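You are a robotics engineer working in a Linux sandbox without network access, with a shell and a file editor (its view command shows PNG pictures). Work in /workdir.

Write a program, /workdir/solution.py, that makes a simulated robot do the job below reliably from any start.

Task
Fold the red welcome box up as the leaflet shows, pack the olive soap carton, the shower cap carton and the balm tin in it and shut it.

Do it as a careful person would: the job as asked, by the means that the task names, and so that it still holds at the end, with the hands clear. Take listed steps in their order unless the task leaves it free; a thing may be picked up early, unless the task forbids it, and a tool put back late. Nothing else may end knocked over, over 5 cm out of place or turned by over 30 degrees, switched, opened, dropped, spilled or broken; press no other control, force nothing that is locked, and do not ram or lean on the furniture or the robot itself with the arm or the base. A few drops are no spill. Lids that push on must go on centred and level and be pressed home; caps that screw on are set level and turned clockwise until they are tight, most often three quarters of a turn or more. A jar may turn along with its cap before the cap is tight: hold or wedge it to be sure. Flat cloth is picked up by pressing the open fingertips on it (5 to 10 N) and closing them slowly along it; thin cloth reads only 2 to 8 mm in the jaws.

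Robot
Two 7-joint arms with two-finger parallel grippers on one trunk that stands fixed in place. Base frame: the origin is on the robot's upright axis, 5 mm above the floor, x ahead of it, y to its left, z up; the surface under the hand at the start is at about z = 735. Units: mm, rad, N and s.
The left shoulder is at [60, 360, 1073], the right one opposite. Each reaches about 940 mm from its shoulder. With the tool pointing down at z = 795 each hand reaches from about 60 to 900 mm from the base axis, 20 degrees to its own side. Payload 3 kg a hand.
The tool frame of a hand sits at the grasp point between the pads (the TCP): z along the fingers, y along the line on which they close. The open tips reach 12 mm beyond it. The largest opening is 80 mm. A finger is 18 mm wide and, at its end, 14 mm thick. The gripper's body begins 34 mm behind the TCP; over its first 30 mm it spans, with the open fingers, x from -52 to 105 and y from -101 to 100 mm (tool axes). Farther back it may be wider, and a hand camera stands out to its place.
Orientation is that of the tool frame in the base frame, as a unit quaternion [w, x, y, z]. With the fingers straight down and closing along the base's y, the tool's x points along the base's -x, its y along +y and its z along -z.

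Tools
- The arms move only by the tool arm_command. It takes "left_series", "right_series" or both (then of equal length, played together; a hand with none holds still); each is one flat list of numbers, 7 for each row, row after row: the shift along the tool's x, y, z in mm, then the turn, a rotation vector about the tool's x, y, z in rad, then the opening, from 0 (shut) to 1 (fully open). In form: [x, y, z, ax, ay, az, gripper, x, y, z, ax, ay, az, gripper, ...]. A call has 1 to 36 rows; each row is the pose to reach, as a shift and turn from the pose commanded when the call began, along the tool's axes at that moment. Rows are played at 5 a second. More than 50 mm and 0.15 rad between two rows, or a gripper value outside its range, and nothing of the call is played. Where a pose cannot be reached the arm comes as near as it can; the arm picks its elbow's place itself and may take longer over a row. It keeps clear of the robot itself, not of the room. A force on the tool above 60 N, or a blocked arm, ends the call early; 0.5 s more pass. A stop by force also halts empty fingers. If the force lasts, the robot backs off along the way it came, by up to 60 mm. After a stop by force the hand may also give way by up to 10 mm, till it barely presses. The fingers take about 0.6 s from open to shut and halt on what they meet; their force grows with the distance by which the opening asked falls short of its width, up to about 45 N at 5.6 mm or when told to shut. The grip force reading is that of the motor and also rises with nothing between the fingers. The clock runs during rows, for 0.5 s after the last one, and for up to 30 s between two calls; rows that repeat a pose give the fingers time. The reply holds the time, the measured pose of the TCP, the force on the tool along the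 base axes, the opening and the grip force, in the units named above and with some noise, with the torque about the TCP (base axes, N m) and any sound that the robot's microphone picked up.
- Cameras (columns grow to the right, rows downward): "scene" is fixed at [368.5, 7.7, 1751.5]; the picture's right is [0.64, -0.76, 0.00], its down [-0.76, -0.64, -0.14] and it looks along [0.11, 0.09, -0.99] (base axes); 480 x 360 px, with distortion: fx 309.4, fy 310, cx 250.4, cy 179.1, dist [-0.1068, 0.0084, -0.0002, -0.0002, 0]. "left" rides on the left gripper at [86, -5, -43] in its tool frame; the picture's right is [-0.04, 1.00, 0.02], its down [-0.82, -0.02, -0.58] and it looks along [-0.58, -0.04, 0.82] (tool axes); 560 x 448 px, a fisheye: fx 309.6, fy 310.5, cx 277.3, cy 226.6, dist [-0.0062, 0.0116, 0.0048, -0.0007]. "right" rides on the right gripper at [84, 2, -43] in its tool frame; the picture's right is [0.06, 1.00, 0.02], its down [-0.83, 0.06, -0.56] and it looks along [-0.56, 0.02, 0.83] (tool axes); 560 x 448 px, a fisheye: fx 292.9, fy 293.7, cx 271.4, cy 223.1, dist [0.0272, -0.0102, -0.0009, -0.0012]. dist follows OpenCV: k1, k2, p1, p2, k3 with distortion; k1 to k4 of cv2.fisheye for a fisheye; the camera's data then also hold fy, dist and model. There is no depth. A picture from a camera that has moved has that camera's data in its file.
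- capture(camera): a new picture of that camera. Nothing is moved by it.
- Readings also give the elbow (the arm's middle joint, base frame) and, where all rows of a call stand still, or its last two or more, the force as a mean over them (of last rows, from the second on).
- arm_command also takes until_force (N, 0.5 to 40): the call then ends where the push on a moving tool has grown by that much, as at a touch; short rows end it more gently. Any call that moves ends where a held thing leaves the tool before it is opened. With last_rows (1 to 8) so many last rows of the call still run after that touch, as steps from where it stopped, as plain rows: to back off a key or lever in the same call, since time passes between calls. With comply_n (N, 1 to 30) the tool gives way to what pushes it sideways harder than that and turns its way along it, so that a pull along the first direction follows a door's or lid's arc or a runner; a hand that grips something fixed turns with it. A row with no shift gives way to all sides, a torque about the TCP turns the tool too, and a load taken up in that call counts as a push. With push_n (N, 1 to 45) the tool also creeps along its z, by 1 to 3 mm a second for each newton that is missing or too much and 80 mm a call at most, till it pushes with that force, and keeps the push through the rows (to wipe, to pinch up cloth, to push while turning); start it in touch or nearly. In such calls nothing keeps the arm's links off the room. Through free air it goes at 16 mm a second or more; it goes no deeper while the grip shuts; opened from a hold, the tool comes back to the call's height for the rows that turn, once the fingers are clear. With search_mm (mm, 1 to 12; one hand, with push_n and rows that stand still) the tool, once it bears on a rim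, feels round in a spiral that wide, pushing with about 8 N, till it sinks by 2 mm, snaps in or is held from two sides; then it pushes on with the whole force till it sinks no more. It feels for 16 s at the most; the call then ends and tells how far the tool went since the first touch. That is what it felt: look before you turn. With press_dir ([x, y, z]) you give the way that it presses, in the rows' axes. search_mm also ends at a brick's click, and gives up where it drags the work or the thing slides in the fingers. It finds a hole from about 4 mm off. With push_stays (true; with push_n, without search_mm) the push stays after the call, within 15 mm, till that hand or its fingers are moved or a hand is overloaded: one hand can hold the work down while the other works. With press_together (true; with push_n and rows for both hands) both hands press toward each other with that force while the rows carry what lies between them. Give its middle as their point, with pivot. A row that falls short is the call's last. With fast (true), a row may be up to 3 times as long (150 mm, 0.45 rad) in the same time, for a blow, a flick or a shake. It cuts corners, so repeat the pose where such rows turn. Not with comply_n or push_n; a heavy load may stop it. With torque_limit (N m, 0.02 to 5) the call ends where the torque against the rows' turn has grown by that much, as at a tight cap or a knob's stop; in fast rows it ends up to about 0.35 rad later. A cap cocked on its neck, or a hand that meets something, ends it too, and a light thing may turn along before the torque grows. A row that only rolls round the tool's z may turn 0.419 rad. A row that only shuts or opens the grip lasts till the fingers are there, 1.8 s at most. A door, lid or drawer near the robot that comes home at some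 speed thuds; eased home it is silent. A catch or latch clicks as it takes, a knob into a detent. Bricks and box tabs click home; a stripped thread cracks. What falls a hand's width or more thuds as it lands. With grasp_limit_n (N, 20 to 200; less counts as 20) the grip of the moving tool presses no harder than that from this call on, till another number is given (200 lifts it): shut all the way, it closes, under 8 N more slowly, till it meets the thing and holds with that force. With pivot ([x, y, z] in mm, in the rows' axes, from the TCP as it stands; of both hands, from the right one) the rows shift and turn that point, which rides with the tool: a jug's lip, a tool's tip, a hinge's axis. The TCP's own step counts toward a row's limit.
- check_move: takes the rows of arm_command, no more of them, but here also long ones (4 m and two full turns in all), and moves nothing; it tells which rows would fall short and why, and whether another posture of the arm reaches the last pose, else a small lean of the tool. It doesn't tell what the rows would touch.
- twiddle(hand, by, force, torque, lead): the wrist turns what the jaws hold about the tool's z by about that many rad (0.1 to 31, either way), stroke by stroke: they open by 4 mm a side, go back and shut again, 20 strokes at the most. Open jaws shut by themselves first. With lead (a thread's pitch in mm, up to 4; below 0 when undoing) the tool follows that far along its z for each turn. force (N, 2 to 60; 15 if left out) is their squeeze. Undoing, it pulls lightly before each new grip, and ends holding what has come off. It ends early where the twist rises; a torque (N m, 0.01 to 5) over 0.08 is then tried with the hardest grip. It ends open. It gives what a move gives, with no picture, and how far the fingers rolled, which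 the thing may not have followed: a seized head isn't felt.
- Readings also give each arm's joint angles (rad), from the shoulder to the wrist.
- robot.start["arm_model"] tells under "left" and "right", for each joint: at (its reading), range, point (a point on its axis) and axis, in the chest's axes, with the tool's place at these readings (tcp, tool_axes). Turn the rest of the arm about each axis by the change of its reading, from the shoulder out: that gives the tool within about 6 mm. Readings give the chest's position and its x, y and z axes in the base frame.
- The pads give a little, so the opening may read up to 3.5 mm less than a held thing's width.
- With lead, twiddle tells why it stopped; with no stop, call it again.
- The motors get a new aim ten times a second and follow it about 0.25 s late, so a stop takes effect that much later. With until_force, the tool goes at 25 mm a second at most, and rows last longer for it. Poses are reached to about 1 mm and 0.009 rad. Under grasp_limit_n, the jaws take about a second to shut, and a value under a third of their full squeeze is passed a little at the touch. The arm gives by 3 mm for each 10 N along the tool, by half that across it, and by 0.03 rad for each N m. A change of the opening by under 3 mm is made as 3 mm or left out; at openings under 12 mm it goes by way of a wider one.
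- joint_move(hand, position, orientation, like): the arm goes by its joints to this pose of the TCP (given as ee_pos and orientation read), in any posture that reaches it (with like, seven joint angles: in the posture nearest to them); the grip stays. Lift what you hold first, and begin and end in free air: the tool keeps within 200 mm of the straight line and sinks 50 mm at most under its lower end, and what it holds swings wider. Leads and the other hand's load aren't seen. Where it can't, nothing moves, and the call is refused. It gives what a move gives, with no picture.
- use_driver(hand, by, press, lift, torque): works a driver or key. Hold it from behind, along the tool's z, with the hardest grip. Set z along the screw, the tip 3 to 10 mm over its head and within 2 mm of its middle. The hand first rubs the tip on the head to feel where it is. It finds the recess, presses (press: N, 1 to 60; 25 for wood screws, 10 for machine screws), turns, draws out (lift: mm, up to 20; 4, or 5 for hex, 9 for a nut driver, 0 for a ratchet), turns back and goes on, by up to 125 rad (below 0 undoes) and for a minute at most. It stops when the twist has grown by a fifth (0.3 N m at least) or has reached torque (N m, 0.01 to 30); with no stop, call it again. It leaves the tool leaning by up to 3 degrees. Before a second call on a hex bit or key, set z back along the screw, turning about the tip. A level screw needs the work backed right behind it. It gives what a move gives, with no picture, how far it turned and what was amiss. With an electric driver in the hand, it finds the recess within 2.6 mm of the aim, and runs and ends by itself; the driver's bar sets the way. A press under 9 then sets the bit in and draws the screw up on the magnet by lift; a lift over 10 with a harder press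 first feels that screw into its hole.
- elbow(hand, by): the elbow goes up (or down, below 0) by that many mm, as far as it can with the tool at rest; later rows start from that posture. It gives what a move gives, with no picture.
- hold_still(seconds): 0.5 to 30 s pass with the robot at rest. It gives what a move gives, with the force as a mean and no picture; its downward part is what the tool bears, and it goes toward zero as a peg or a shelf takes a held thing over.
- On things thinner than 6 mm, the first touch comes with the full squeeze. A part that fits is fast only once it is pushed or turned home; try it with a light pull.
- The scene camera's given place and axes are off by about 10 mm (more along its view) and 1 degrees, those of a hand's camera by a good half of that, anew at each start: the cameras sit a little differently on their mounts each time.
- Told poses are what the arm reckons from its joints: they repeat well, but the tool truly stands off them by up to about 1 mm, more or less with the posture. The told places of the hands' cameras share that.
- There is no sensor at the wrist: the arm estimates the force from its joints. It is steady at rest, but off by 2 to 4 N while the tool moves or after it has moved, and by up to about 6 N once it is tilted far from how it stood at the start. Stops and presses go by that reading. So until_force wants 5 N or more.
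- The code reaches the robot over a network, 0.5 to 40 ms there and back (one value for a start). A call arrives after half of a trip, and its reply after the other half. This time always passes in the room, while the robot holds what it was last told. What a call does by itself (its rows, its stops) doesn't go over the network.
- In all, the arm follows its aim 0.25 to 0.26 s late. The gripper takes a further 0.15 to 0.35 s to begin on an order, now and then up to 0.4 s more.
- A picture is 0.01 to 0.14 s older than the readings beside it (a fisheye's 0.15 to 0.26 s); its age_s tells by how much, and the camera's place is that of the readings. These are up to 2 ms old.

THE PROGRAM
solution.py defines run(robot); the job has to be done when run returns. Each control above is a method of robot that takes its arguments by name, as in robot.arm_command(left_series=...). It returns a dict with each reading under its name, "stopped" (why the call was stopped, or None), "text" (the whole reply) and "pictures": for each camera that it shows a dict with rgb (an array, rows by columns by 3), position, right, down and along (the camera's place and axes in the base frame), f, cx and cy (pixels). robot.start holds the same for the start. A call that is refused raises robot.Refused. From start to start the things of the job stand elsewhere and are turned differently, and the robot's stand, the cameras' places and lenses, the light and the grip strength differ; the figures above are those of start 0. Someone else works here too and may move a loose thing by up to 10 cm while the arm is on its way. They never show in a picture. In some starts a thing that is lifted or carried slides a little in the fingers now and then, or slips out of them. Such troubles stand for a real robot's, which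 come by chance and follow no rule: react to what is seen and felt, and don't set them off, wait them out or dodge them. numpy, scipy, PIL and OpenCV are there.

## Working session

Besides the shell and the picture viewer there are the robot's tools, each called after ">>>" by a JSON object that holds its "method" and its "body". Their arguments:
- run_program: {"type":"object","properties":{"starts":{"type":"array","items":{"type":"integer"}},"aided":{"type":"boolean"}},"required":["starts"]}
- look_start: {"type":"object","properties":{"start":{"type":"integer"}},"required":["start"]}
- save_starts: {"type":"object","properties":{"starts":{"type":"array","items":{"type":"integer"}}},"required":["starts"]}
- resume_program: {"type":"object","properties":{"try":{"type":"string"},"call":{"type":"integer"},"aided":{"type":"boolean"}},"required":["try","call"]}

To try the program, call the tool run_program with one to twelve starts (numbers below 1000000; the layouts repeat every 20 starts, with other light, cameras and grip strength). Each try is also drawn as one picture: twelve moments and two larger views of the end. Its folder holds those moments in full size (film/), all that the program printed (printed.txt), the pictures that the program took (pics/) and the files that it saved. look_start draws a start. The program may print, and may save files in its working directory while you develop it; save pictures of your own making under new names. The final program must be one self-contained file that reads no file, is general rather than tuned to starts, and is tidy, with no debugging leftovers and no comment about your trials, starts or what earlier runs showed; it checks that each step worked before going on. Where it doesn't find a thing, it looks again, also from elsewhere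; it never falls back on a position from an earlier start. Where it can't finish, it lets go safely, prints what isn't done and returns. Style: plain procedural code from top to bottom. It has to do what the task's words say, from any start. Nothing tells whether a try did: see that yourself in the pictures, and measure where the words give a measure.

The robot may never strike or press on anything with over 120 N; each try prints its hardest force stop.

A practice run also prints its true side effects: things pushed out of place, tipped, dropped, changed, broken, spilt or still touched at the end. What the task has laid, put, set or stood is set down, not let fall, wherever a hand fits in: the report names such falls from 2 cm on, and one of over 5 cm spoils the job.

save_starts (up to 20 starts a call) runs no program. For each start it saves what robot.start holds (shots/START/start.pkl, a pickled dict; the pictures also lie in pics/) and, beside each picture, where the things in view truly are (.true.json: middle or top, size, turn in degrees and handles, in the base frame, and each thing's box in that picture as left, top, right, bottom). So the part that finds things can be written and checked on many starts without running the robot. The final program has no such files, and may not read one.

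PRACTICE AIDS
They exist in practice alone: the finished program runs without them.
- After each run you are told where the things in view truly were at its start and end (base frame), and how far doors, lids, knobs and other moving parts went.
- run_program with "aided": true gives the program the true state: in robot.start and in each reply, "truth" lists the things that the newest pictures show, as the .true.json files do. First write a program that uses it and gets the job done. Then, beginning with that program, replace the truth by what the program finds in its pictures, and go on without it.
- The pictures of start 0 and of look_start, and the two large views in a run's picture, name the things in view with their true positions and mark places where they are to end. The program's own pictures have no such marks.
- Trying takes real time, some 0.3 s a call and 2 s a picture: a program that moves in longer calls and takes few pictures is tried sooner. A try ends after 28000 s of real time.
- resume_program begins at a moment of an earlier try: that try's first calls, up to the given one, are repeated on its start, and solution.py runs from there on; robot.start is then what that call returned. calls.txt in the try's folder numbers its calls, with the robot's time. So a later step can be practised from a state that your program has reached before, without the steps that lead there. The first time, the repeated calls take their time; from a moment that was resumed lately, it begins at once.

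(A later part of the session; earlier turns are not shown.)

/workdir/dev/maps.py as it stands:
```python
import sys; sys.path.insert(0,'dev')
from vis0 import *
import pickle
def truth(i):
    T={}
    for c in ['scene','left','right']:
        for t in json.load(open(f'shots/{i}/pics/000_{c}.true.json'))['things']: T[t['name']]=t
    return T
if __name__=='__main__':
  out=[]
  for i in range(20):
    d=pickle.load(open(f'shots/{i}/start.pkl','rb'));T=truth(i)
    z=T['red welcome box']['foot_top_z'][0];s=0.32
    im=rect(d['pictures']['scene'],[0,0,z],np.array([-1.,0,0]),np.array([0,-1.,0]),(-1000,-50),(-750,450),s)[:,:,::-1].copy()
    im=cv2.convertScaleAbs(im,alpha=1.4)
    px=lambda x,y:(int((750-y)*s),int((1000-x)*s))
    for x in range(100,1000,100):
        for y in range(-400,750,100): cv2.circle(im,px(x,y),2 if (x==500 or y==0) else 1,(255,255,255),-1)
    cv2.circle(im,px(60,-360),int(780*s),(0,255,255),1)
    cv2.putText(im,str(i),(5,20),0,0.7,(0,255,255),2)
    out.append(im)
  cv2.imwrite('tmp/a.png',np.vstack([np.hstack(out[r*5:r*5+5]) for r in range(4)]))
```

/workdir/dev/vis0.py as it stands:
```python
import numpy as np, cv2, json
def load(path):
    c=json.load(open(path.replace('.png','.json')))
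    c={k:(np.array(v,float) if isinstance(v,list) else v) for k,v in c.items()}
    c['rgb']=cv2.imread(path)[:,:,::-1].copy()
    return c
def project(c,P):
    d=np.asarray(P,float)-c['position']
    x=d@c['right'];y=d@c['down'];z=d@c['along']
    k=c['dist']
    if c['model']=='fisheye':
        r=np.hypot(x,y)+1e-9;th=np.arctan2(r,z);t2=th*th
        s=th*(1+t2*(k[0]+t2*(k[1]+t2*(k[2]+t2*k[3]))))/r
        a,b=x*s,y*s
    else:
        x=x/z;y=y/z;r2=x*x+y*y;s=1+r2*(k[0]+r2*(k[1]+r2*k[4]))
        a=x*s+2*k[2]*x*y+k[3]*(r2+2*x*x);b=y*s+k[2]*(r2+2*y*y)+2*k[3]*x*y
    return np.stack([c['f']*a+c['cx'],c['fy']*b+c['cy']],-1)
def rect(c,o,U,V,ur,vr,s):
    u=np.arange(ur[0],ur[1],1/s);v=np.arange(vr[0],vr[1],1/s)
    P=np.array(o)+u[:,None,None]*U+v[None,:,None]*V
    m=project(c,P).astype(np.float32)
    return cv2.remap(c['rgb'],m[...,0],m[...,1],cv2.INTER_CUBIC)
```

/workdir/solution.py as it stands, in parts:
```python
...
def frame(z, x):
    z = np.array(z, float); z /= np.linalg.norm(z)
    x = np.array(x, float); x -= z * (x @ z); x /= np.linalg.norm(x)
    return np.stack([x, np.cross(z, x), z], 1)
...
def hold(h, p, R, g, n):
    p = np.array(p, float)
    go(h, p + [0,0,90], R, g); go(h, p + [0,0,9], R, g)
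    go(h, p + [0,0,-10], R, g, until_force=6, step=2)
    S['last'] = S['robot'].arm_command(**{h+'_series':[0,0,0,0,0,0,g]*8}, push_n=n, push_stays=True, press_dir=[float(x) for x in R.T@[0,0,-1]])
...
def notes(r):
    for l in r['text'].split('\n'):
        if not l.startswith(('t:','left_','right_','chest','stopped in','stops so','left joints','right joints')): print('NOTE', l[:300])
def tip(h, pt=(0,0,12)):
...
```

View /workdir/tmp/b.png

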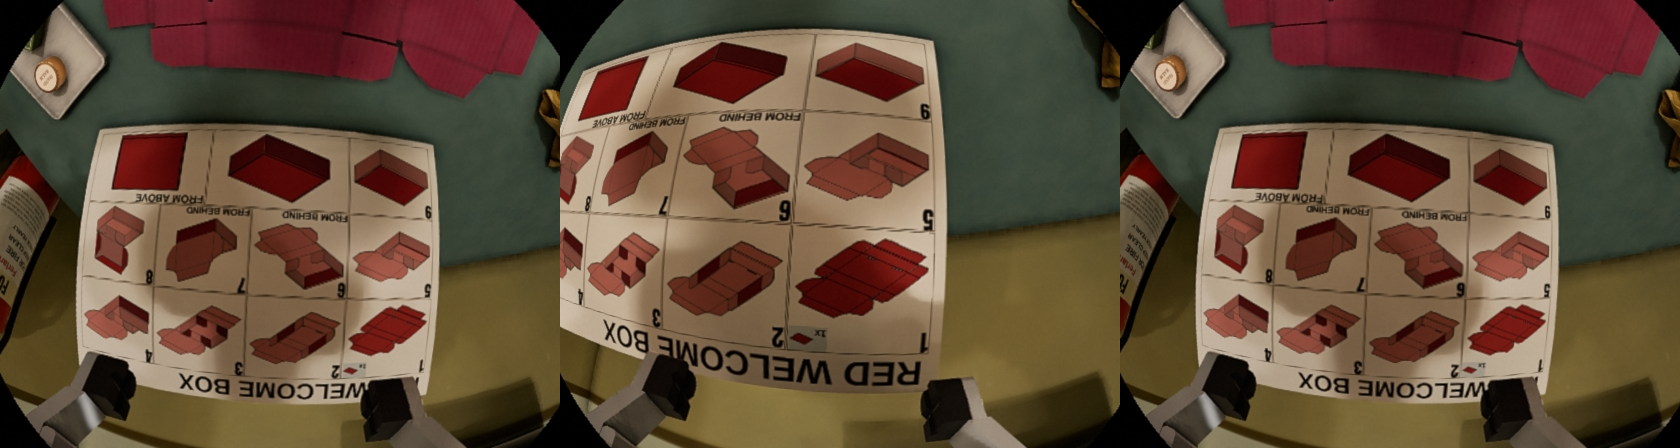

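```bash
mkdir -p /workdir/src && cd /workdir && cat > src/10_head.py <<'EOF'
"""Fold the red welcome box as its leaflet shows, pack the three toiletries in it and shut it.

Lengths are in mm, angles in degrees and forces in N.  The box frame has its origin on the table
under the middle of the base; u runs toward the box's right side, v toward the lid and z up.
A hand's pose is (middle of the fingertips, rotation matrix, opening).
"""
import cv2
import numpy as np
from scipy import ndimage
from scipy.optimize import least_squares
from scipy.spatial.transform import Rotation

HANDS = ("left", "right")
SIDE = {"left": 1, "right": -1}
SHOULDER = {"left": np.array([60.0, 360.0]), "right": np.array([60.0, -360.0])}
MID_HEADING = {"left": 110.0, "right": 260.0}
DOWN = np.diag([1.0, -1.0, -1.0])
UP = np.array([0.0, 0.0, 1.0])
TIP = 12.0
CARD = 3.0


def mirrored(outline):
    return [(-u, v) for u, v in outline[::-1]]


def symmetric(half):
    return half + mirrored(half)


SIDE_WALL = [(86.5, -63.1), (137.7, -63.1), (137.7, 63.1), (86.5, 63.1)]
FRONT_EAR = [(89.5, -123.1), (126.2, -123.1), (136.2, -103.1), (136.2, -63.1), (89.5, -63.1)]
BACK_EAR = [(89.5, 63.1), (136.2, 63.1), (136.2, 101.1), (126.2, 121.1), (89.5, 121.1)]
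WING = [(82.3, 125.0), (96.3, 132.5), (106.3, 141.5), (116.3, 155.5), (126.3, 174.5), (126.3, 220.5), (82.3, 235.5)]

# name: (parent, a point of the crease, the way from the crease into the panel, outline in the flat blank)
PANELS = {
    "base": (None, (0, 0), (0, 0), symmetric([(86.5, -66.6), (86.5, 66.6)])),
    "side+": ("base", (86.5, 0), (1, 0), SIDE_WALL),
    "side-": ("base", (-86.5, 0), (-1, 0), mirrored(SIDE_WALL)),
    "front ear+": ("side+", (0, -63.1), (0, -1), FRONT_EAR),
    "front ear-": ("side-", (0, -63.1), (0, -1), mirrored(FRONT_EAR)),
    "back ear+": ("side+", (0, 63.1), (0, 1), BACK_EAR),
    "back ear-": ("side-", (0, 63.1), (0, 1), mirrored(BACK_EAR)),
    "front wall": ("base", (0, -66.6), (0, -1), symmetric([(87.5, -117.6), (87.5, -66.6)])),
    "wall top": ("front wall", (0, -117.6), (0, -1), symmetric([(87.5, -124.4), (87.5, -117.6)])),
    "inner wall": ("wall top", (0, -124.4), (0, -1), symmetric([(81.0, -174.0), (83.7, -124.4)])),
    "back wall": ("base", (0, 66.6), (0, 1), symmetric([(87.5, 66.6), (87.5, 117.5)])),
    "lid": ("back wall", (0, 117.5), (0, 1), symmetric([(83.8, 117.5), (83.8, 240.6)])),
    "wing+": ("lid", (82.3, 0), (1, 0), WING),
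    "wing-": ("lid", (-82.3, 0), (-1, 0), mirrored(WING)),
    "flap": ("lid", (0, 240.6), (0, 1), symmetric([(78.0, 240.6), (66.0, 285.5)])),
}
MARK = {1: "+", -1: "-"}

state = {}


EOF
cat > src/20_geom.py <<'EOF'
# ---------------------------------------------------------------- geometry

def sind(angle):
    return np.sin(np.radians(angle))


def cosd(angle):
    return np.cos(np.radians(angle))


def wrap(angle, middle=0.0):
    return (angle - middle + 180.0) % 360.0 - 180.0 + middle


def bearing(way):
    return np.degrees(np.arctan2(way[1], way[0]))


def level(heading):
    return np.array([cosd(heading), sind(heading), 0.0])


def turn(axis, angle):
    return cv2.Rodrigues(np.asarray(axis, float) * np.radians(angle))[0]


def attitude(heading, lean=(0.0, 0.0)):
    """A hand that points down, its camera toward `heading`, its wrist leaning by `lean` along the two level axes."""
    return turn((-lean[1], lean[0], 0.0), 1.0) @ turn(UP, heading) @ DOWN


def heading_and_lean(hand, rotation):
    """The inverse of attitude(), with the heading in the range that this hand's wrist can turn through."""
    wrist = -rotation[:, 2]
    sideways = np.hypot(wrist[0], wrist[1])
    lean = wrist[:2] / max(sideways, 1e-9) * np.degrees(np.arctan2(sideways, wrist[2]))
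    upright = turn((lean[1], -lean[0], 0.0), 1.0) @ rotation
    return np.array([wrap(bearing(upright[:, 0]), MID_HEADING[hand]), lean[0], lean[1]])


def to_world(point, box=None):
    box = box or state["box"]
    return np.asarray(point, float) @ turn(UP, box["yaw"]).T + [box["x"], box["y"], box["z"]]


def to_box(point):
    box = state["box"]
    return (np.asarray(point, float) - [box["x"], box["y"], box["z"]]) @ turn(UP, box["yaw"])


def pose(point, rotation, opening, spot=(0.0, 0.0, 0.0)):
    """The hand's pose that puts `spot` of the fingers (tool axes) on `point`; point and rotation in the box frame."""
    return to_world(np.asarray(point, float) - rotation @ np.asarray(spot, float)), turn(UP, state["box"]["yaw"]) @ rotation, opening


def shifted(start, by, opening=None):
    return start[0] + by, start[1], start[2] if opening is None else opening


def panel_frames(box):
    """For each panel the rotation and shift that take it from the flat blank (mid-card at z = 0) into the world."""
    rotation = turn(UP, box["yaw"]) @ turn((-1, 0, 0), box["tipped"])
    pivot = np.array([0.0, 66.6, 0.0])
    frames = {"base": (rotation, to_world(pivot + UP * CARD / 2, box) - rotation @ pivot)}
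    for name, (parent, crease, way, _) in PANELS.items():
        if parent:
            rotation, shift = frames[parent]
            folded = rotation @ turn((way[1], -way[0], 0), box[name])
            point = np.array([crease[0], crease[1], 0.0])
            frames[name] = (folded, shift + (rotation - folded) @ point)
    return frames


def panel_point(name, u, v, above=0.0):
    """Where a point of the flat blank is now, in the box frame."""
    rotation, shift = panel_frames(state["box"])[name]
    return to_box(rotation @ np.array([u, v, above]) + shift)


EOF
cat > src/30_motion.py <<'EOF'
# ---------------------------------------------------------------- moving

def measured(hand):
    reply = state["reply"]
    w, x, y, z = reply[hand + "_orientation"]
    rotation = Rotation.from_quat([x, y, z, w]).as_matrix()
    return np.array(reply[hand + "_ee_pos"]) + TIP * rotation[:, 2], rotation, reply[hand + "_gripper_width"]


def force_on(hand):
    return np.array(state["reply"][hand + "_contact_force"])


def send(rows, **options):
    """Play poses (per hand, equally many) as rows.  Tells how it ended: "done", "stopped" or "short"."""
    count = len(next(iter(rows.values())))
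    for first in range(0, count, 36):
        series = {}
        for hand, poses in rows.items():
            tip, axes, _ = state[hand]
            numbers = []
            for point, rotation, opening in poses[first:first + 36]:
                numbers += list(axes.T @ (point - TIP * rotation[:, 2] - tip + TIP * axes[:, 2]))
                numbers += list(Rotation.from_matrix(axes.T @ rotation).as_rotvec())
                numbers.append(np.clip(opening / 80.0, 0.0, 1.0))
            series[hand + "_series"] = [float(number) for number in numbers]
        reply = state["reply"] = state["robot"].arm_command(**series, **options)
        short = [hand for hand in rows if hand + " hand out of reach" in reply["text"]]
        for hand, poses in rows.items():
            state[hand] = poses[first:first + 36][-1]
            if reply["stopped"] or hand in short or "push_n" in options:
                state[hand] = measured(hand)[:2] + (state[hand][2],)
        if reply["stopped"]:
            return "stopped"
        if short:
            return "short"
    return "done"


def follow(paths, speed=200.0, spin=38.0, wait=0, **options):
    """Lead the hands through their waypoints together, at `speed` mm/s and `spin` degrees/s at most."""
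    rows = {hand: [] for hand in paths}
    last = {hand: state[hand] for hand in paths}
    for index in range(max(len(path) for path in paths.values())):
        goal = {hand: path[min(index, len(path) - 1)] for hand, path in paths.items()}
        begin = {hand: heading_and_lean(hand, last[hand][1]) for hand in paths}
        change = {hand: heading_and_lean(hand, goal[hand][1]) - begin[hand] for hand in paths}
        seconds = max(max(np.linalg.norm(goal[hand][0] - last[hand][0]) / speed, np.linalg.norm(change[hand]) / spin) for hand in paths)
        steps = max(1, int(np.ceil(5 * seconds - 0.05)))
        for hand in paths:
            for part in np.arange(1, steps + 1) / steps:
                angles = begin[hand] + part * change[hand]
                rows[hand].append((last[hand][0] + part * (goal[hand][0] - last[hand][0]), attitude(angles[0], angles[1:]), goal[hand][2]))
        last = goal
    return send({hand: poses + poses[-1:] * wait for hand, poses in rows.items()}, **options)


def move(paths, **options):
    """Like follow(), for moves that have to get to their end."""
    outcome = follow(paths, **options)
    if outcome != "done":
        raise RuntimeError("a hand could not reach its place" if outcome == "short" else "a hand met something on its way")


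def pause(seconds):
    state["reply"] = state["robot"].hold_still(seconds=seconds)


def set_jaws(hand, opening, **options):
    follow({hand: [shifted(state[hand], 0.0, opening)]}, wait=2, **options)
    return measured(hand)[2]


def travel(goals, height):
    """Go up to `height` above the table, across, and down to the goals."""
    paths = {}
    for hand, goal in goals.items():
        top = max(state["box"]["z"] + height, goal[0][2])
        paths[hand] = [shifted(state[hand], UP * max(0.0, top - state[hand][0][2])), shifted(goal, UP * (top - goal[0][2])), goal]
    move(paths)


def feel(ways, force=6.0, speed=10.0):
    """Move hands along their ways until one of them touches.  Tells whether it did."""
    return follow({hand: [shifted(state[hand], way)] for hand, way in ways.items()}, speed=speed, until_force=force) == "stopped"


def hold_down(hand, force, by=np.zeros(3)):
    """Press on what the fingertips touch, shifting them by `by`, and keep pressing."""
    for _ in range(2):
        down = [float(number) for number in state[hand][1].T @ -UP]
        follow({hand: [shifted(state[hand], by)]}, speed=10.0, wait=5, push_n=force, push_stays=True, press_dir=down)
        by = 0.17 * force_on(hand) * [1, 1, 0]


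EOF
cat > dev/shim.py <<'EOF'
# ---------------------------------------------------------------- development aids
import pickle, time, json
TRUE = {'side+':'right side','side-':'left side','front ear+':'right front ear','front ear-':'left front ear','back ear+':'right back ear','back ear-':'left back ear','front wall':'front wall','wall top':'wall top','inner wall':'inner wall','back wall':'back wall','lid':'lid','wing+':'right lid wing','wing-':'left lid wing','flap':'lid flap'}
ABBR = dict(zip(TRUE, 'S+ S- FE+ FE- BE+ BE- FW WT IW BW LID W+ W- FL'.split()))
DEV = {'truth': {}, 'live': {}, 'n': 0, 'tag': '', 'chunk': 36}
def note(*a):
    with open('log.txt', 'a') as f: print('#', *a, file=f)
def true_box():
    T = DEV['live']; b = T.get('red welcome box') or DEV['truth']['red welcome box']
    box = dict(x=b['centre'][0], y=b['centre'][1], z=DEV['z'], yaw=b['yaw'], tipped=0.0)
    for k, n in TRUE.items(): box[k] = DEV['truth'].get('red welcome box ' + n, {'now': 0.0})['now']
    def res(p):
        F = panel_frames(dict(box, x=p[0], y=p[1], yaw=p[2], tipped=p[3])); r = list(F['base'][1] - b['centre']) + [0.3 * wrap(p[2] - b['yaw']), 0.3 * (p[3] - b['tilt'])]
        for k, n in TRUE.items():
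            t = T.get('red welcome box ' + n)
            if t:
                _, c, w, _ = PANELS[k]; R, s = F[k]
                d = R.T @ (np.array(t['pivot']) - s) - [c[0], c[1], 0]
                r += [d @ [w[0], w[1], 0], d[2]] if ('ear' in k or 'wing' in k) else list(d)
        return r
    p = least_squares(res, [box['x'], box['y'], box['yaw'], b['tilt']]).x
    return dict(box, x=p[0], y=p[1], yaw=p[2], tipped=p[3])
def take_truth(r):
    if 'truth' in r:
        DEV['live'] = {t['name']: t for t in r['truth']}; DEV['truth'].update(DEV['live'])
        if 'z' not in DEV and 'red welcome box' in DEV['truth']: DEV['z'] = DEV['truth']['red welcome box']['foot_top_z'][0]
class Spy:
    def __init__(self, robot):
        self.robot = robot; self.start = robot.start; self.Refused = robot.Refused; take_truth(robot.start)
    def __getattr__(self, name):
        def call(**kw):
            r = getattr(self.robot, name)(**kw); DEV['n'] += 1; take_truth(r)
            rec = {k: v for k, v in r.items() if k != 'pictures'}
            rec.update(call=name, n=DEV['n'], tag=DEV['tag'], kw={k: (len(v) // 7 if k.endswith('series') else v) for k, v in kw.items()}, box=dict(state.get('box') or {}))
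            with open('log.pkl', 'ab') as f: pickle.dump(rec, f)
            return r
        return call
def tag(t):
    DEV['tag'] = t
    note(DEV['n'], t)
    with open('marks.pkl', 'ab') as f: pickle.dump((t, DEV['n'], {k: v for k, v in state.items() if k not in ('robot', 'reply')}, dict(DEV)), f)
_send = send
def send(rows, **options):
    c = DEV['chunk']; n = len(next(iter(rows.values())))
    if options or c >= 36: return _send(rows, **options)
    for i in range(0, n, c):
        out = _send({h: p[i:i + c] for h, p in rows.items()})
        if out != 'done': break
    return out
def true_room():
    free = np.ones((MAP_X.size, MAP_Y.size), np.uint8)
    for n, t in DEV['truth'].items():
        if 'welcome box' in n or 'size' not in t or 'centre' not in t or t['foot_top_z'][1] < DEV['z'] + 5: continue
        P = np.array([(a * t['size'][0] / 2, b * t['size'][1] / 2, 0) for a, b in ((1, 1), (-1, 1), (-1, -1), (1, -1))]) @ turn(UP, t['yaw']).T + t['centre']
        cv2.fillPoly(free, [np.round(np.stack([P[:, 1] - MAP_Y[0], P[:, 0] - MAP_X[0]], 1) / CELL).astype(np.int32)], 0)
    state['room'] = (ndimage.distance_transform_edt(free) - ndimage.distance_transform_edt(1 - free)) * CELL
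    t = DEV['truth']['box leaflet']; n = level(t['yaw'] + 90)[:2]
    state['edge'] = (n, n @ t['centre'][:2] - 96 - 385)
EOF
cat > dev/show.py <<'EOF'
import sys, pickle, glob, os
exec(''.join(open(f).read() for f in sorted(glob.glob('/workdir/src/[123]0_*.py'))) + open('/workdir/dev/shim.py').read())
def records(run, name='log.pkl'):
    d = sorted(glob.glob(f'/workdir/runs/{run}*'))[-1]
    with open(d + '/' + name, 'rb') as f:
        while True:
            try: yield pickle.load(f)
            except EOFError: return
def fmt(a, n=0): return ','.join(f'{x:.{n}f}' for x in a)
if __name__ == '__main__':
    run = sys.argv[1]; want = sys.argv[2] if len(sys.argv) > 2 else ''
    lo, hi = (map(int, want.split('-')) if want[:1].isdigit() else (0, 9999))
    prev = {}; lasttag = None; pb = ''
    for r in records(run):
        take_truth(r)
        if r['call'] == 'capture': continue
        if not (lo <= r['n'] <= hi) or (want and not want[0].isdigit() and not any(r['tag'].startswith(w) for w in want.split(','))): continue
        if r['tag'] != lasttag: print('==', r['tag']); lasttag = r['tag']
        state['reply'] = r; state['box'] = r['box'] if 'yaw' in r['box'] else dict(x=0, y=0, z=0, yaw=0)
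        B = turn(UP, state['box']['yaw']); s = f"{r['n']} t{r.get('t', 0):.0f}"
        for h in HANDS:
            if h + '_ee_pos' in r and (h + '_series' in r['kw'] or np.linalg.norm(force_on(h)) > 6):
                s += f" {h[0].upper() if h + '_series' in r['kw'] else h[0]}({fmt(to_box(measured(h)[0]), 1)})F({fmt(B.T @ force_on(h))})"
                if prev.get(h) != round(measured(h)[2]): s += f'w{measured(h)[2]:.1f}'; prev[h] = round(measured(h)[2])
        if 'red welcome box' in DEV['truth']:
            b = true_box(); q = fmt(list(to_box([b['x'], b['y'], b['z']])[:2]) + [wrap(b['yaw'] - state['box']['yaw']), b['tipped']]).replace('-0', '0')
            if q != pb: s += f' box({q})'; pb = q
            for k in TRUE:
                if abs(prev.get(k, 0) - b[k]) >= 1: s += f' {ABBR[k]}{b[k]:.0f}'; prev[k] = b[k]
        if r['stopped']: s += ' STOP ' + ('' if 'until_force' in r['kw'] and 'above' not in r['stopped'] else r['stopped'][:60])
        for l in r['text'].split('\n'):
            if l and not l.startswith(('t:', 'left_', 'right_', 'chest', 'stopped in', 'stops so', 'left joints', 'right joints')): s += ' | ' + l.replace('out of reach, approached as far as the arm can', 'SHORT')[:170]
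        print(s)
EOF
cat > dev/build.py <<'EOF'
"""build.py MAIN [RUN TAG]: solution.py from src + shim + dev/MAIN.py, with the state at TAG of RUN."""
import sys, glob, pickle, base64, zlib
src = ''.join(open(f).read() for f in sorted(glob.glob('/workdir/src/*.py')))
if len(sys.argv) > 1:
    src += '\n' + open('/workdir/dev/shim.py').read(); saved = None
    if len(sys.argv) > 2:
        sys.path.insert(0, '/workdir/dev'); from show import records
        m = [m for m in records(sys.argv[2], 'marks.pkl') if m[0] == sys.argv[3]][0]
        saved = base64.b64encode(zlib.compress(pickle.dumps(m))).decode(); print('resume at call', m[1])
    src += f'\nSAVED = {saved!r}\n' + open(f'/workdir/dev/{sys.argv[1]}.py').read()
open('/workdir/solution.py', 'w').write(src); compile(src, 'solution.py', 'exec')
EOF
cat runs/019_start37/calls.txt | head -8; python3 - <<'EOF'
import sys; sys.path.insert(0,'/workdir/dev')
from maps import truth
import os; os.chdir('/workdir')
for i in range(20):
    T=truth(i)
    print(i, [(n[:9],*[int(x) for x in t['centre'][:2]],int(t['yaw'])) for n,t in T.items() if 'welcome' not in n and 'carton' not in n and 'tin' not in n[-4:] and 'centre' in t])
EOF
```

```text
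1 3.3 s arm_command
2 5.6 s arm_command
3 7.9 s arm_command
4 9.0 s arm_command
5 11.0 s arm_command
6 13.1 s arm_command
7 14.6 s arm_command
8 16.1 s arm_command
0 [('toiletrie', 506, -62, 38)]
1 [('toiletrie', 468, -37, -66), ('box leafl', 766, 214, -98)]
2 [('toiletrie', 460, -159, 158), ('fire exti', 611, -519, 169)]
3 [('box leafl', 743, 155, -97), ('fire exti', 663, -349, -178)]
4 [('toiletrie', 572, -197, 109), ('fire exti', 677, -421, 177)]
5 [('fire exti', 736, -398, 173)]
6 [('toiletrie', 625, -229, 66)]
7 [('toiletrie', 473, -184, -98), ('fire exti', 613, -507, 170), ('box leafl', 811, 10, -113)]
8 []
9 [('fire exti', 625, -500, 171), ('box leafl', 794, 129, -96)]
10 [('fire exti', 619, -464, 173), ('toiletrie', 444, -184, 72)]
11 [('fire exti', 773, -442, 176), ('toiletrie', 580, -182, -76)]
12 [('toiletrie', 579, -162, 97), ('fire exti', 781, -383, -175)]
13 [('toiletrie', 529, -206, -113), ('fire exti', 712, -462, 176), ('box leafl', 844, 133, -94)]
14 [('toiletrie', 546, -157, -38), ('fire exti', 724, -420, 173)]
15 [('toiletrie', 604, -207, -78), ('fire exti', 764, -468, 169)]
16 [('toiletrie', 691, -138, -12)]
17 [('box leafl', 842, -53, -104), ('toiletrie', 567, -232, -173)]
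18 [('toiletrie', 549, -189, 72), ('fire exti', 804, -422, -177)]
19 [('toiletrie', 587, -180, -79), ('fire exti', 819, -438, -172)]
```

```bash
cd /workdir; python3 -c "
import cv2,numpy as np
ims=[cv2.resize(cv2.imread(f'shots/{i}/pics/000_left.png'),None,fx=0.6,fy=0.6,interpolation=cv2.INTER_AREA) for i in range(20)]
print(set(i.shape for i in ims))
cv2.imwrite('tmp/b.png',np.vstack([np.hstack(ims[r*5:r*5+5]) for r in range(4)]))
import pickle
d=pickle.load(open('shots/3/start.pkl','rb'))
for k,v in d['pictures'].items(): print(k,{a:(b if a!='rgb' else b.shape) for a,b in v.items()})
print(d['arm_model']['left'])
"
```

```text
{(269, 336, 3)}
scene {'position': array([-265.2, 1312.2, 1974.3]), 'right': array([-0.8676, -0.4973,  0.    ]), 'down': array([-0.343 ,  0.5984, -0.7241]), 'along': array([ 0.3601, -0.6282, -0.6897]), 'f': 434.2, 'cx': 238.2, 'cy': 185.0, 'fy': 434.7, 'dist': array([-0.1215,  0.0471, -0.0014,  0.0005,  0.    ]), 'model': 'radial', 'age_s': 0.138, 'rgb': (360, 480, 3)}
right {'position': array([ 528.8, -156.9, 1115.7]), 'right': array([ 0.031 ,  0.999 , -0.0314]), 'down': array([ 0.8501, -0.0099,  0.5266]), 'along': array([ 0.5258, -0.043 , -0.8495]), 'f': 306.8, 'cx': 268.8, 'cy': 214.3, 'fy': 307.7, 'dist': array([ 0.0124,  0.0046,  0.0029, -0.0016]), 'model': 'fisheye', 'age_s': 0.232, 'rgb': (448, 560, 3)}
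left {'position': array([ 469.7,  292.3, 1045.8]), 'right': array([ 0.0233,  0.9992, -0.0315]), 'down': array([ 0.8656, -0.0044,  0.5008]), 'along': array([ 0.5002, -0.039 , -0.865 ]), 'f': 317.1, 'cx': 277.6, 'cy': 219.6, 'fy': 318.0, 'dist': array([-0.0123, -0.0174,  0.0056, -0.0014]), 'model': 'fisheye', 'age_s': 0.185, 'rgb': (448, 560, 3)}
{'at': [0.09704, -0.05061, 0.03403, 2.31658, 0.00227, 0.87546, 0.13003], 'range': [[-2.86234, 2.86234], [-1.72788, 1.72788], [-2.86234, 2.86234], [0.10472, 3.03687], [-2.86234, 2.86234], [-0.57596, 3.12414], [-3.64774, 2.07694]], 'point': [[60.0, 360.0, 0.0], [60.0, 360.0, 0.0], [44.1, 361.5, 315.6], [125.8, 350.8, 319.8], [470.6, 305.6, 137.2], [470.6, 305.6, 137.2], [557.9, 294.2, 30.2]], 'axis': [[0.0, 0.0, -1.0], [0.0969, 0.9953, 0.0], [0.0504, -0.0049, -0.9987], [0.1307, 0.9914, 0.0017], [-0.7615, 0.0993, 0.6405], [0.1293, 0.9916, 0.0], [-0.0002, 0.0, 1.0]], 'slides': [False, False, False, False, False, False, False], 'tcp': [557.9, 294.2, -69.8], 'tool_axes': [[-1.0, -0.0004, -0.0002], [-0.0004, 1.0, 0.0], [0.0002, 0.0, -1.0]]}
```

View /workdir/tmp/b.png

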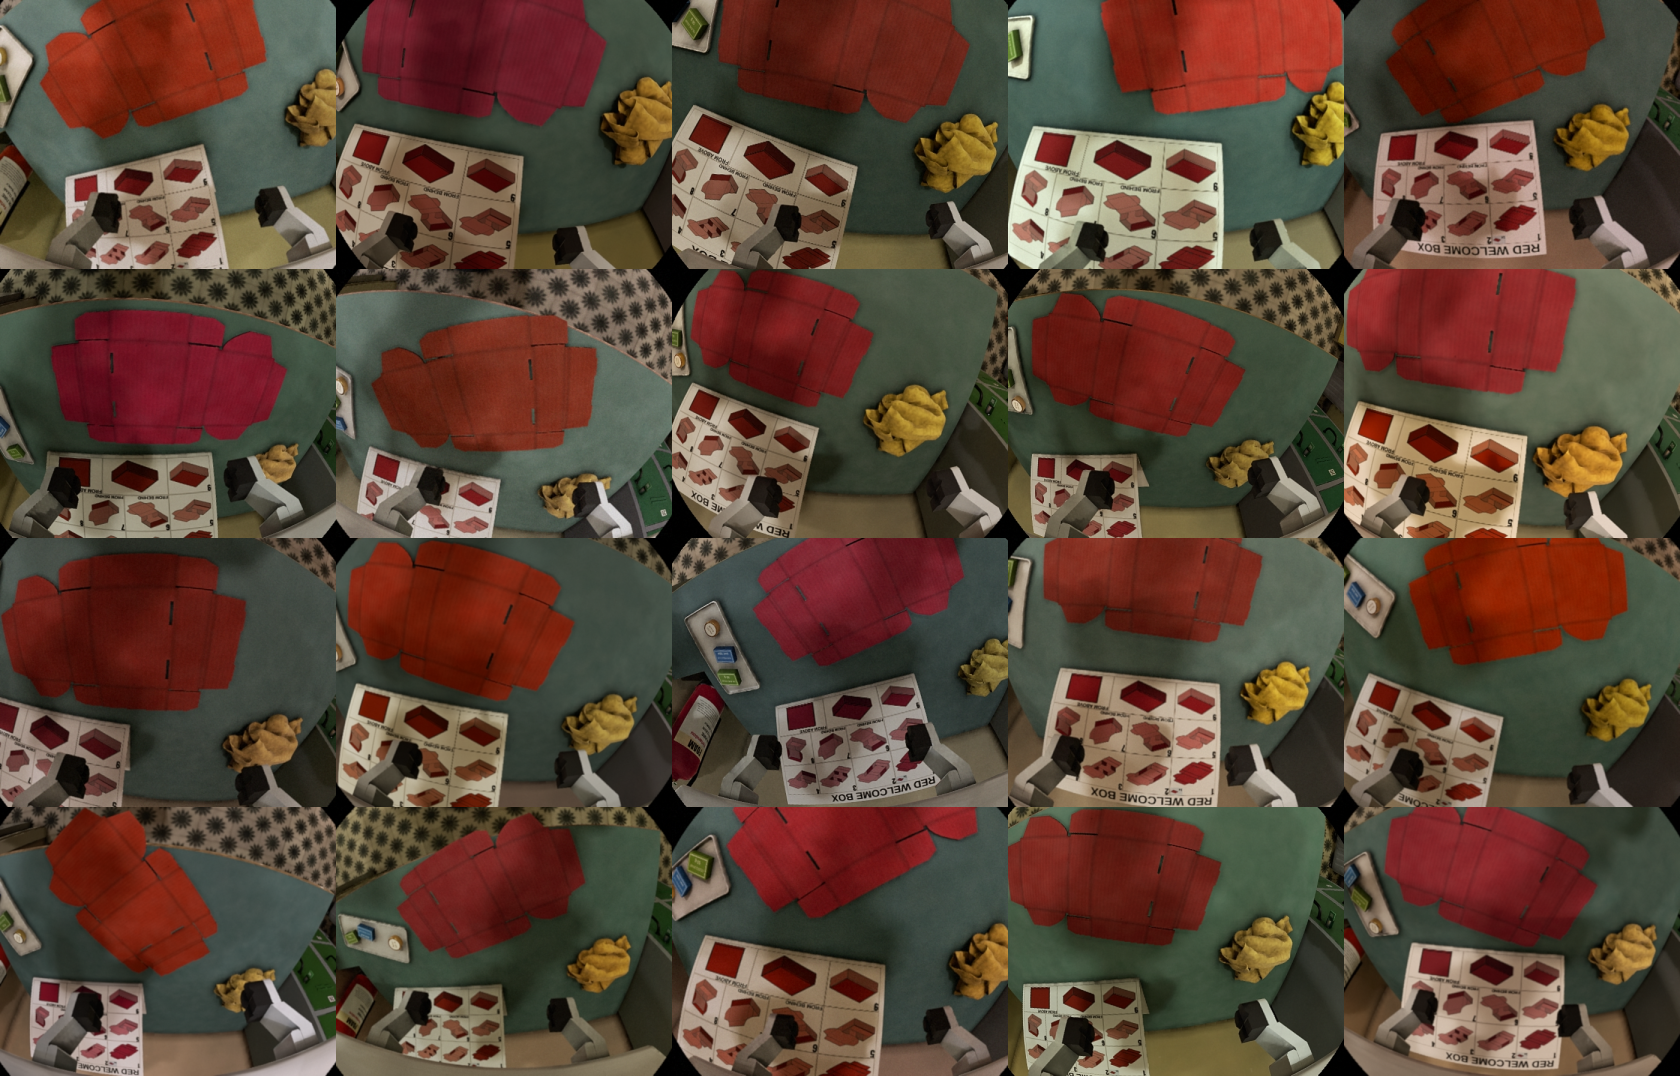

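```bash
cd /workdir && python3 - <<'EOF'
s=open('src/10_head.py').read()
s=s.replace('CARD = 3.0\n','CARD = 3.0\nCELL = 4.0\nMAP_X = np.arange(100.0, 1050.0, CELL)\nMAP_Y = np.arange(-500.0, 800.0, CELL)\n')
open('src/10_head.py','w').write(s)
EOF
cat > src/40_see.py <<'EOF'
# ---------------------------------------------------------------- seeing the box

def as_view(hand, picture):
    return dict(picture, hand=hand, rgb=picture["rgb"].astype(np.float32),
                axes=np.stack([picture["right"], picture["down"], picture["along"]], axis=1))


def snap(hands):
    pause(0.5)
    return [as_view(hand, state["robot"].capture(camera=hand)["pictures"][hand]) for hand in hands]


def eye(view, trims=None):
    """The camera's place and axes, corrected by what was learnt about its mount."""
    trim = (trims or state["trims"])[view["hand"]]
    return view["position"] + view["axes"] @ trim[:3], view["axes"] @ turn(trim[3:], 1.0)


def project(view, points, trims=None):
    place, axes = eye(view, trims)
    local = (points - place) @ axes
    radius = np.hypot(local[..., 0], local[..., 1]) + 1e-9
    angle = np.arctan2(radius, local[..., 2])
    square = np.minimum(angle, 1.2) ** 2
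    k = view["dist"]
    scale = angle * (1 + square * (k[0] + square * (k[1] + square * (k[2] + square * k[3])))) / radius
    return np.stack([view["f"] * local[..., 0] * scale + view["cx"], view["fy"] * local[..., 1] * scale + view["cy"]], axis=-1)


def in_picture(view, pixels):
    height, width = view["rgb"].shape[:2]
    column, row = pixels[..., 0], pixels[..., 1]
    lit = np.hypot(column - view["cx"], row - view["cy"]) < 0.52 * width
    return lit & (column > 2) & (column < width - 3) & (row > 2) & (row < height - 3)


def colours_at(view, pixels):
    pixels = pixels.astype(np.float32)
    return cv2.remap(view["rgb"], pixels[..., 0], pixels[..., 1], cv2.INTER_LINEAR)


def redness(colours):
    return (colours[..., 0] - colours[..., 1]) / (colours[..., 0] + colours[..., 1] + 12.0)


def from_above(view, height, xs=MAP_X, ys=MAP_Y):
    """The picture laid out on a level plane, and which cells of the plane it covers."""
    pixels = project(view, np.stack(np.meshgrid(xs, ys, [height], indexing="ij"), axis=-1)[:, :, 0])
    return colours_at(view, pixels), in_picture(view, pixels)


def flat_blank(x, y, z, yaw):
    return dict({name: 0.0 for name in PANELS if name != "base"}, x=x, y=y, z=z, yaw=yaw, tipped=0.0)


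def footprint(box):
    cells = np.zeros((MAP_X.size, MAP_Y.size), np.uint8)
    for name, (rotation, shift) in panel_frames(box).items():
        corners = np.array(PANELS[name][3]) @ rotation[:, :2].T + shift
        cv2.fillConvexPoly(cells, np.round((corners[:, 1::-1] - [MAP_Y[0], MAP_X[0]]) / CELL).astype(np.int32), 1)
    return cells


def find_blank(views, height):
    """The flat blank's rough place, by matching its outline with what is red on the table; None if it isn't there."""
    votes = np.zeros((MAP_X.size, MAP_Y.size), np.float32)
    for view in views:
        colours, seen = from_above(view, height)
        votes += seen * np.where(redness(colours) > 0.33, 1.5, -1.0)
    votes = np.pad(np.clip(votes, -1, 1), 80)
    best = (0.0, None)
    for yaw in range(-180, 180, 4):
        shape = footprint(flat_blank(MAP_X[80], MAP_Y[80], height, yaw))[:161, :161].astype(np.float32)
        scores = cv2.matchTemplate(votes, 2 * shape - cv2.dilate(shape, np.ones((9, 9))), cv2.TM_CCORR) / shape.sum()
        row, column = np.unravel_index(scores.argmax(), scores.shape)
        if scores.max() > best[0]:
            best = (scores.max(), flat_blank(MAP_X[row], MAP_Y[column], height, yaw))
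    return best[1] if best[0] > 0.8 else None


def bare_table(view):
    """The cells in which this view shows the table's top or the blank."""
    colours, seen = from_above(view, state["box"]["z"])
    logs = np.log(cv2.GaussianBlur(colours, (0, 0), 0.8) + 6.0)
    tint = np.stack([logs[..., 0] - logs[..., 1], logs[..., 2] - logs[..., 1]], axis=-1)
    away = ndimage.distance_transform_edt(1 - footprint(state["box"])) * CELL
    ring = seen & (away > 12) & (away < 45) & (redness(colours) < 0.15)
    if ring.sum() < 200:
        return np.zeros_like(seen)
    bare = seen & (np.linalg.norm(tint - np.median(tint[ring], axis=0), axis=-1) < 0.13)
    bare &= logs[..., 1] < np.median(logs[ring][:, 1]) + 0.6
    parts, _ = ndimage.label(ndimage.binary_opening(bare | (away < 14), iterations=3))
    return parts == np.median(parts[away == 0])


def map_table(views):
    """Note the table's near edge (from the last view) and, for each cell, the distance to the nearest other thing."""
    bares = [bare_table(view) for view in views]
    columns = [k for k in range(MAP_Y.size) if abs(MAP_Y[k] - state["box"]["y"]) < 300 and bares[-1][:, k].any()]
    rim = np.array([(MAP_X[bares[-1][:, k].argmax()], MAP_Y[k]) for k in columns])
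    lines = [(level(skew)[:2], offset) for skew in np.arange(-25, 25, 0.5) for offset in rim[::3] @ level(skew)[:2]]
    inward, offset = state["edge"] = max(lines, key=lambda line: np.sum(np.abs(rim @ line[0] - line[1]) < 5))
    free = np.any(bares, axis=0) | (MAP_X[:, None] * inward[0] + MAP_Y * inward[1] < offset + 25)
    free = ~ndimage.binary_opening(~free, iterations=2)
    state["room"] = (ndimage.distance_transform_edt(free) - ndimage.distance_transform_edt(~free)) * CELL


def room_at(points):
    cells = (np.asarray(points)[..., :2] - [MAP_X[0], MAP_Y[0]]) / CELL
    return ndimage.map_coordinates(state["room"], np.moveaxis(cells, -1, 0), order=1, mode="nearest")


def on_table(points):
    """How far points lie behind the table's near edge."""
    return np.asarray(points)[..., :2] @ state["edge"][0] - state["edge"][1]


def rim_samples():
    """Points along both rims of every panel: panel numbers, points and directions, in the flat blank."""
    samples = []
    for number, (_, _, _, outline) in enumerate(PANELS.values()):
        for start, end in zip(np.array(outline), np.roll(outline, -1, axis=0)):
            length = np.linalg.norm(end - start)
            way = (end - start) / length
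            for along in np.linspace(4, length - 4, int(length / 6)):
                samples += [(number, *(start + along * way), face, *way, 0.0) for face in (-CARD / 2, CARD / 2)]
    samples = np.array(samples)
    return samples[:, 0].astype(int), samples[:, 1:4], samples[:, 4:]


def placed(box, numbers, points):
    frames = list(panel_frames(box).values())
    rotations, shifts = np.array([frame[0] for frame in frames]), np.array([frame[1] for frame in frames])
    return np.einsum("nij,nj->ni", rotations[numbers], points) + shifts[numbers]


def first_hits(box, place, targets):
    """For rays from `place` through `targets`: the number of the panel met first (-1 for none) and where (1 at the target)."""
    nearest = np.full(len(targets), np.inf)
    numbers = np.full(len(targets), -1)
    for number, (name, (rotation, shift)) in enumerate(panel_frames(box).items()):
        corners = np.array(PANELS[name][3])
        edges = np.roll(corners, -1, axis=0) - corners
        normals = np.vstack([np.stack([edges[:, 1], -edges[:, 0], 0 * edges[:, 0]], axis=1), UP, -UP])
        limits = np.append(np.sum(normals[:-2, :2] * corners, axis=1), [CARD / 2, CARD / 2])
        slopes = (targets - place) @ rotation @ normals.T + 1e-12
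        crossings = (limits - normals @ rotation.T @ (place - shift)) / slopes
        enters = np.where(slopes < 0, crossings, 0.0).max(axis=1)
        hit = (enters < np.where(slopes > 0, crossings, np.inf).min(axis=1)) & (enters < nearest)
        nearest[hit], numbers[hit] = enters[hit], number
    return numbers, nearest


def outline_matches(view, box, span):
    """Pair the rim points that stand against the background with the red border within `span` pixels of them."""
    numbers, points, ways = rim_samples()
    place = eye(view)[0]
    spots = placed(box, numbers, points)
    ahead = placed(box, numbers, points + ways)
    across = np.cross(ahead - spots, spots - place)
    across /= np.linalg.norm(across, axis=1, keepdims=True)
    covered = {step: first_hits(box, place, spots + step * across)[0] >= 0 for step in (-5.0, -2.5, -0.2, 0.2, 2.5, 5.0)}
    outward = sum(way * (covered[-0.2 * way] & covered[-2.5 * way] & ~covered[0.2 * way] & ~covered[2.5 * way] & ~covered[5.0 * way]) for way in (1, -1))
    pixels = project(view, spots)
    normals = (project(view, ahead) - pixels)[:, ::-1] * [1, -1]
    normals *= np.sign(np.sum(normals * (project(view, spots + across * outward[:, None]) - pixels), axis=1, keepdims=True))
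    keep = (outward != 0) & in_picture(view, pixels)
    if not keep.any():
        return numbers[:0], points[:0], pixels[:0], normals[:0], numbers[:0]
    numbers, points, pixels, normals = numbers[keep], points[keep], pixels[keep], normals[keep]
    normals /= np.linalg.norm(normals, axis=1, keepdims=True)

    steps = np.arange(-span - 3, span + 3.1, 0.5)
    tracks = pixels[:, None] + steps[:, None] * normals[:, None]
    colours = colours_at(view, tracks)
    red, seen = redness(colours), in_picture(view, tracks)
    fall = (red[:, :-12] + red[:, 4:-8] - red[:, 8:-4] - red[:, 12:]) / 2
    fall *= (red[:, 2:-10] > 0.3) & (red[:, 12:] < 0.25) & seen[:, 12:] & seen[:, :-12]
    best = np.argmax(fall * (1 - 0.4 * np.abs(steps[6:-6]) / span), axis=1)
    rows = np.arange(len(best))
    excess = (colours[..., 0] - colours[..., 1])[rows[:, None], best[:, None] + np.arange(13)]
    inside, outside = excess[:, :3].mean(axis=1, keepdims=True), excess[:, -2:].mean(axis=1, keepdims=True)
    share = np.clip((excess - outside) / np.maximum(inside - outside, 1.0), 0, 1)
    found = pixels + (steps[best] - 0.25 + 0.5 * share.sum(axis=1))[:, None] * normals
    good = fall[rows, best] > 0.2
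    return numbers[good], points[good], found[good], normals[good], numbers


def fit_box(views, box, spreads, spans=(14, 7, 3, 3), trim=False):
    """Fit the box's outline to the views.  `spreads` names what may change and how sure it was before.

    With `trim` the cameras' mounts are fitted too.  Gives the box and the share of its outline that was found in place.
    """
    names = list(spreads)
    prior = np.array([box[name] for name in names] + [0.0] * 12 * trim)
    spread = np.array(list(spreads.values()) + [6.0, 6.0, 6.0, 0.6, 0.6, 0.6] * 2 * trim)
    values = np.concatenate([prior[:len(names)]] + [state["trims"][hand] for hand in HANDS if trim])

    def unpack(values):
        return dict(box, **dict(zip(names, values))), dict(zip(HANDS, values[-12:].reshape(2, 6))) if trim else state["trims"]

    def misses(values):
        trial, trims = unpack(values)
        return np.concatenate([np.sum((project(view, placed(trial, numbers, points), trims) - found) * normals, axis=1)
                               for view, (numbers, points, found, normals, _) in zip(views, matches)])

    for span in spans:
        matches = [outline_matches(view, unpack(values)[0], span) for view in views]
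        for _ in range(3):
            miss = misses(values)
            slopes = np.stack([misses(values + 0.01 * unit) - miss for unit in np.eye(len(values))], axis=1) / 0.01
            weights = 0.5 / (1 + (miss / (0.25 * span)) ** 2)
            values = values - np.linalg.solve(slopes.T @ (slopes * weights[:, None]) + np.diag(spread ** -2.0),
                                              slopes.T @ (weights * miss) + (values - prior) / spread ** 2)
        state["trims"] = unpack(values)[1]
    return unpack(values)[0], np.sum(np.abs(misses(values)) < 1.5) / max(1, sum(len(match[4]) for match in matches))


EOF
cat > dev/v.py <<'EOF'
import sys, pickle, glob, os, time, json
exec(''.join(open(f).read() for f in sorted(glob.glob('/workdir/src/*.py'))) + open('/workdir/dev/shim.py').read())
state['trims'] = {h: np.zeros(6) for h in HANDS}
def rundir(run): return sorted(glob.glob(f'/workdir/runs/{run}*'))[-1]
def records(run, name='log.pkl'):
    with open(rundir(run) + '/' + name, 'rb') as f:
        while True:
            try: yield pickle.load(f)
            except EOFError: return
def load(path):
    c = json.load(open(path.replace('.png', '.json')))
    c = {k: (np.array(v, float) if isinstance(v, list) else v) for k, v in c.items()}
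    c['rgb'] = cv2.imread(path)[:, :, ::-1].copy()
    return as_view(path.split('_')[-1][:-4], c)
def draw(view, box, s=1, matches=False):
    im = cv2.resize(np.clip(view['rgb'][:, :, ::-1] * 1.3, 0, 255).astype(np.uint8), None, fx=s, fy=s, interpolation=cv2.INTER_CUBIC)
    n, p, w = rim_samples(); P = placed(box, n, p); vis = first_hits(box, eye(view)[0], P)[1] > 0.999
    for q in project(view, P[vis]): cv2.circle(im, tuple(np.round((q + 0.5) * s - 0.5).astype(int)), 0 if s < 3 else 1, (0, 255, 255), -1)
    if matches:
        for q in outline_matches(view, box, 3)[2]: cv2.circle(im, tuple(np.round((q + 0.5) * s - 0.5).astype(int)), 1, (255, 255, 0), -1)
    return im
def sheet(ims, cols, name='tmp/a.png'):
    ims = list(ims); ims += [ims[0] * 0] * (-len(ims) % cols)
    cv2.imwrite('/workdir/' + name, np.vstack([np.hstack(ims[i:i + cols]) for i in range(0, len(ims), cols)]))
def brief(b): return ' '.join(f"{ABBR.get(k, k)}={v:.1f}" for k, v in b.items() if abs(v) > 0.5)
EOF
cat > dev/t1.py <<'EOF'
exec(open('/workdir/dev/v.py').read())
sys.path.insert(0,'dev'); from maps import truth
ims=[]
for i in range(20):
    d=pickle.load(open(f'shots/{i}/start.pkl','rb')); T=truth(i)['red welcome box']
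    views=[as_view(h,d['pictures'][h]) for h in ('right','left')]
    t=time.time(); b=find_blank(views,738)
    if not b: print(i,'none'); continue
    b,q=fit_box(views[1:],b,dict(x=20,y=20,z=10,yaw=5)); state['box']=b
    map_table(views)
    print(i,np.round([b['x']-T['centre'][0],b['y']-T['centre'][1],b['z']-T['foot_top_z'][0],wrap(b['yaw']-T['yaw'])],1),round(q,2),round(time.time()-t,1))
    im=np.clip(from_above(views[1],b['z'])[0][:,:,::-1]*1.3,0,255).astype(np.uint8).copy(); im[np.abs(state['room'])<=4]=(255,255,0); ims.append(im[::-1,::-1])
sheet(ims,5)
EOF
python3 dev/t1.py
```

```text
0 [-1.2  3.8 -6.4  0.2] 0.97 0.3
1 [-5.2 -0.4  6.1 -0.3] 0.96 0.3
2 [  8.5   2.5 -10.9   0.5] 0.94 0.3
3 none
4 [ -7.3 -10.    7.3  -0.3] 0.96 0.3
5 [-7.5 -7.7 -7.1 -0.2] 0.92 0.3
6 [ 4.2  2.2 -5.2 -0.3] 0.96 0.3
7 [-10.4  -3.9   7.    0.5] 0.95 0.3
8 [-1.9  4.5  7.1 -0.7] 0.96 0.3
9 [ 4.7  1.5 -6.9  0.4] 0.91 0.3
10 [-0.7 -0.7  5.5 -0.8] 0.94 0.3
11 [-4.8 -6.5  6.2  0.5] 0.96 0.3
12 [  6.7 -14.4  -5.2   0.3] 0.96 0.3
13 [-4.  -6.8  1.9 -0.4] 0.95 0.3
14 [-2.4 -9.1  2.8 -0.4] 0.98 0.3
15 [-7.   2.7 -8.9  0.4] 0.97 0.3
16 [  9.1  -9.9 -10.3   1.1] 0.97 0.3
17 none
18 [-0.8 -1.4  5.4  0.4] 0.97 0.3
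19 [ 9.9  2.  -4.   0.4] 0.98 0.3
```

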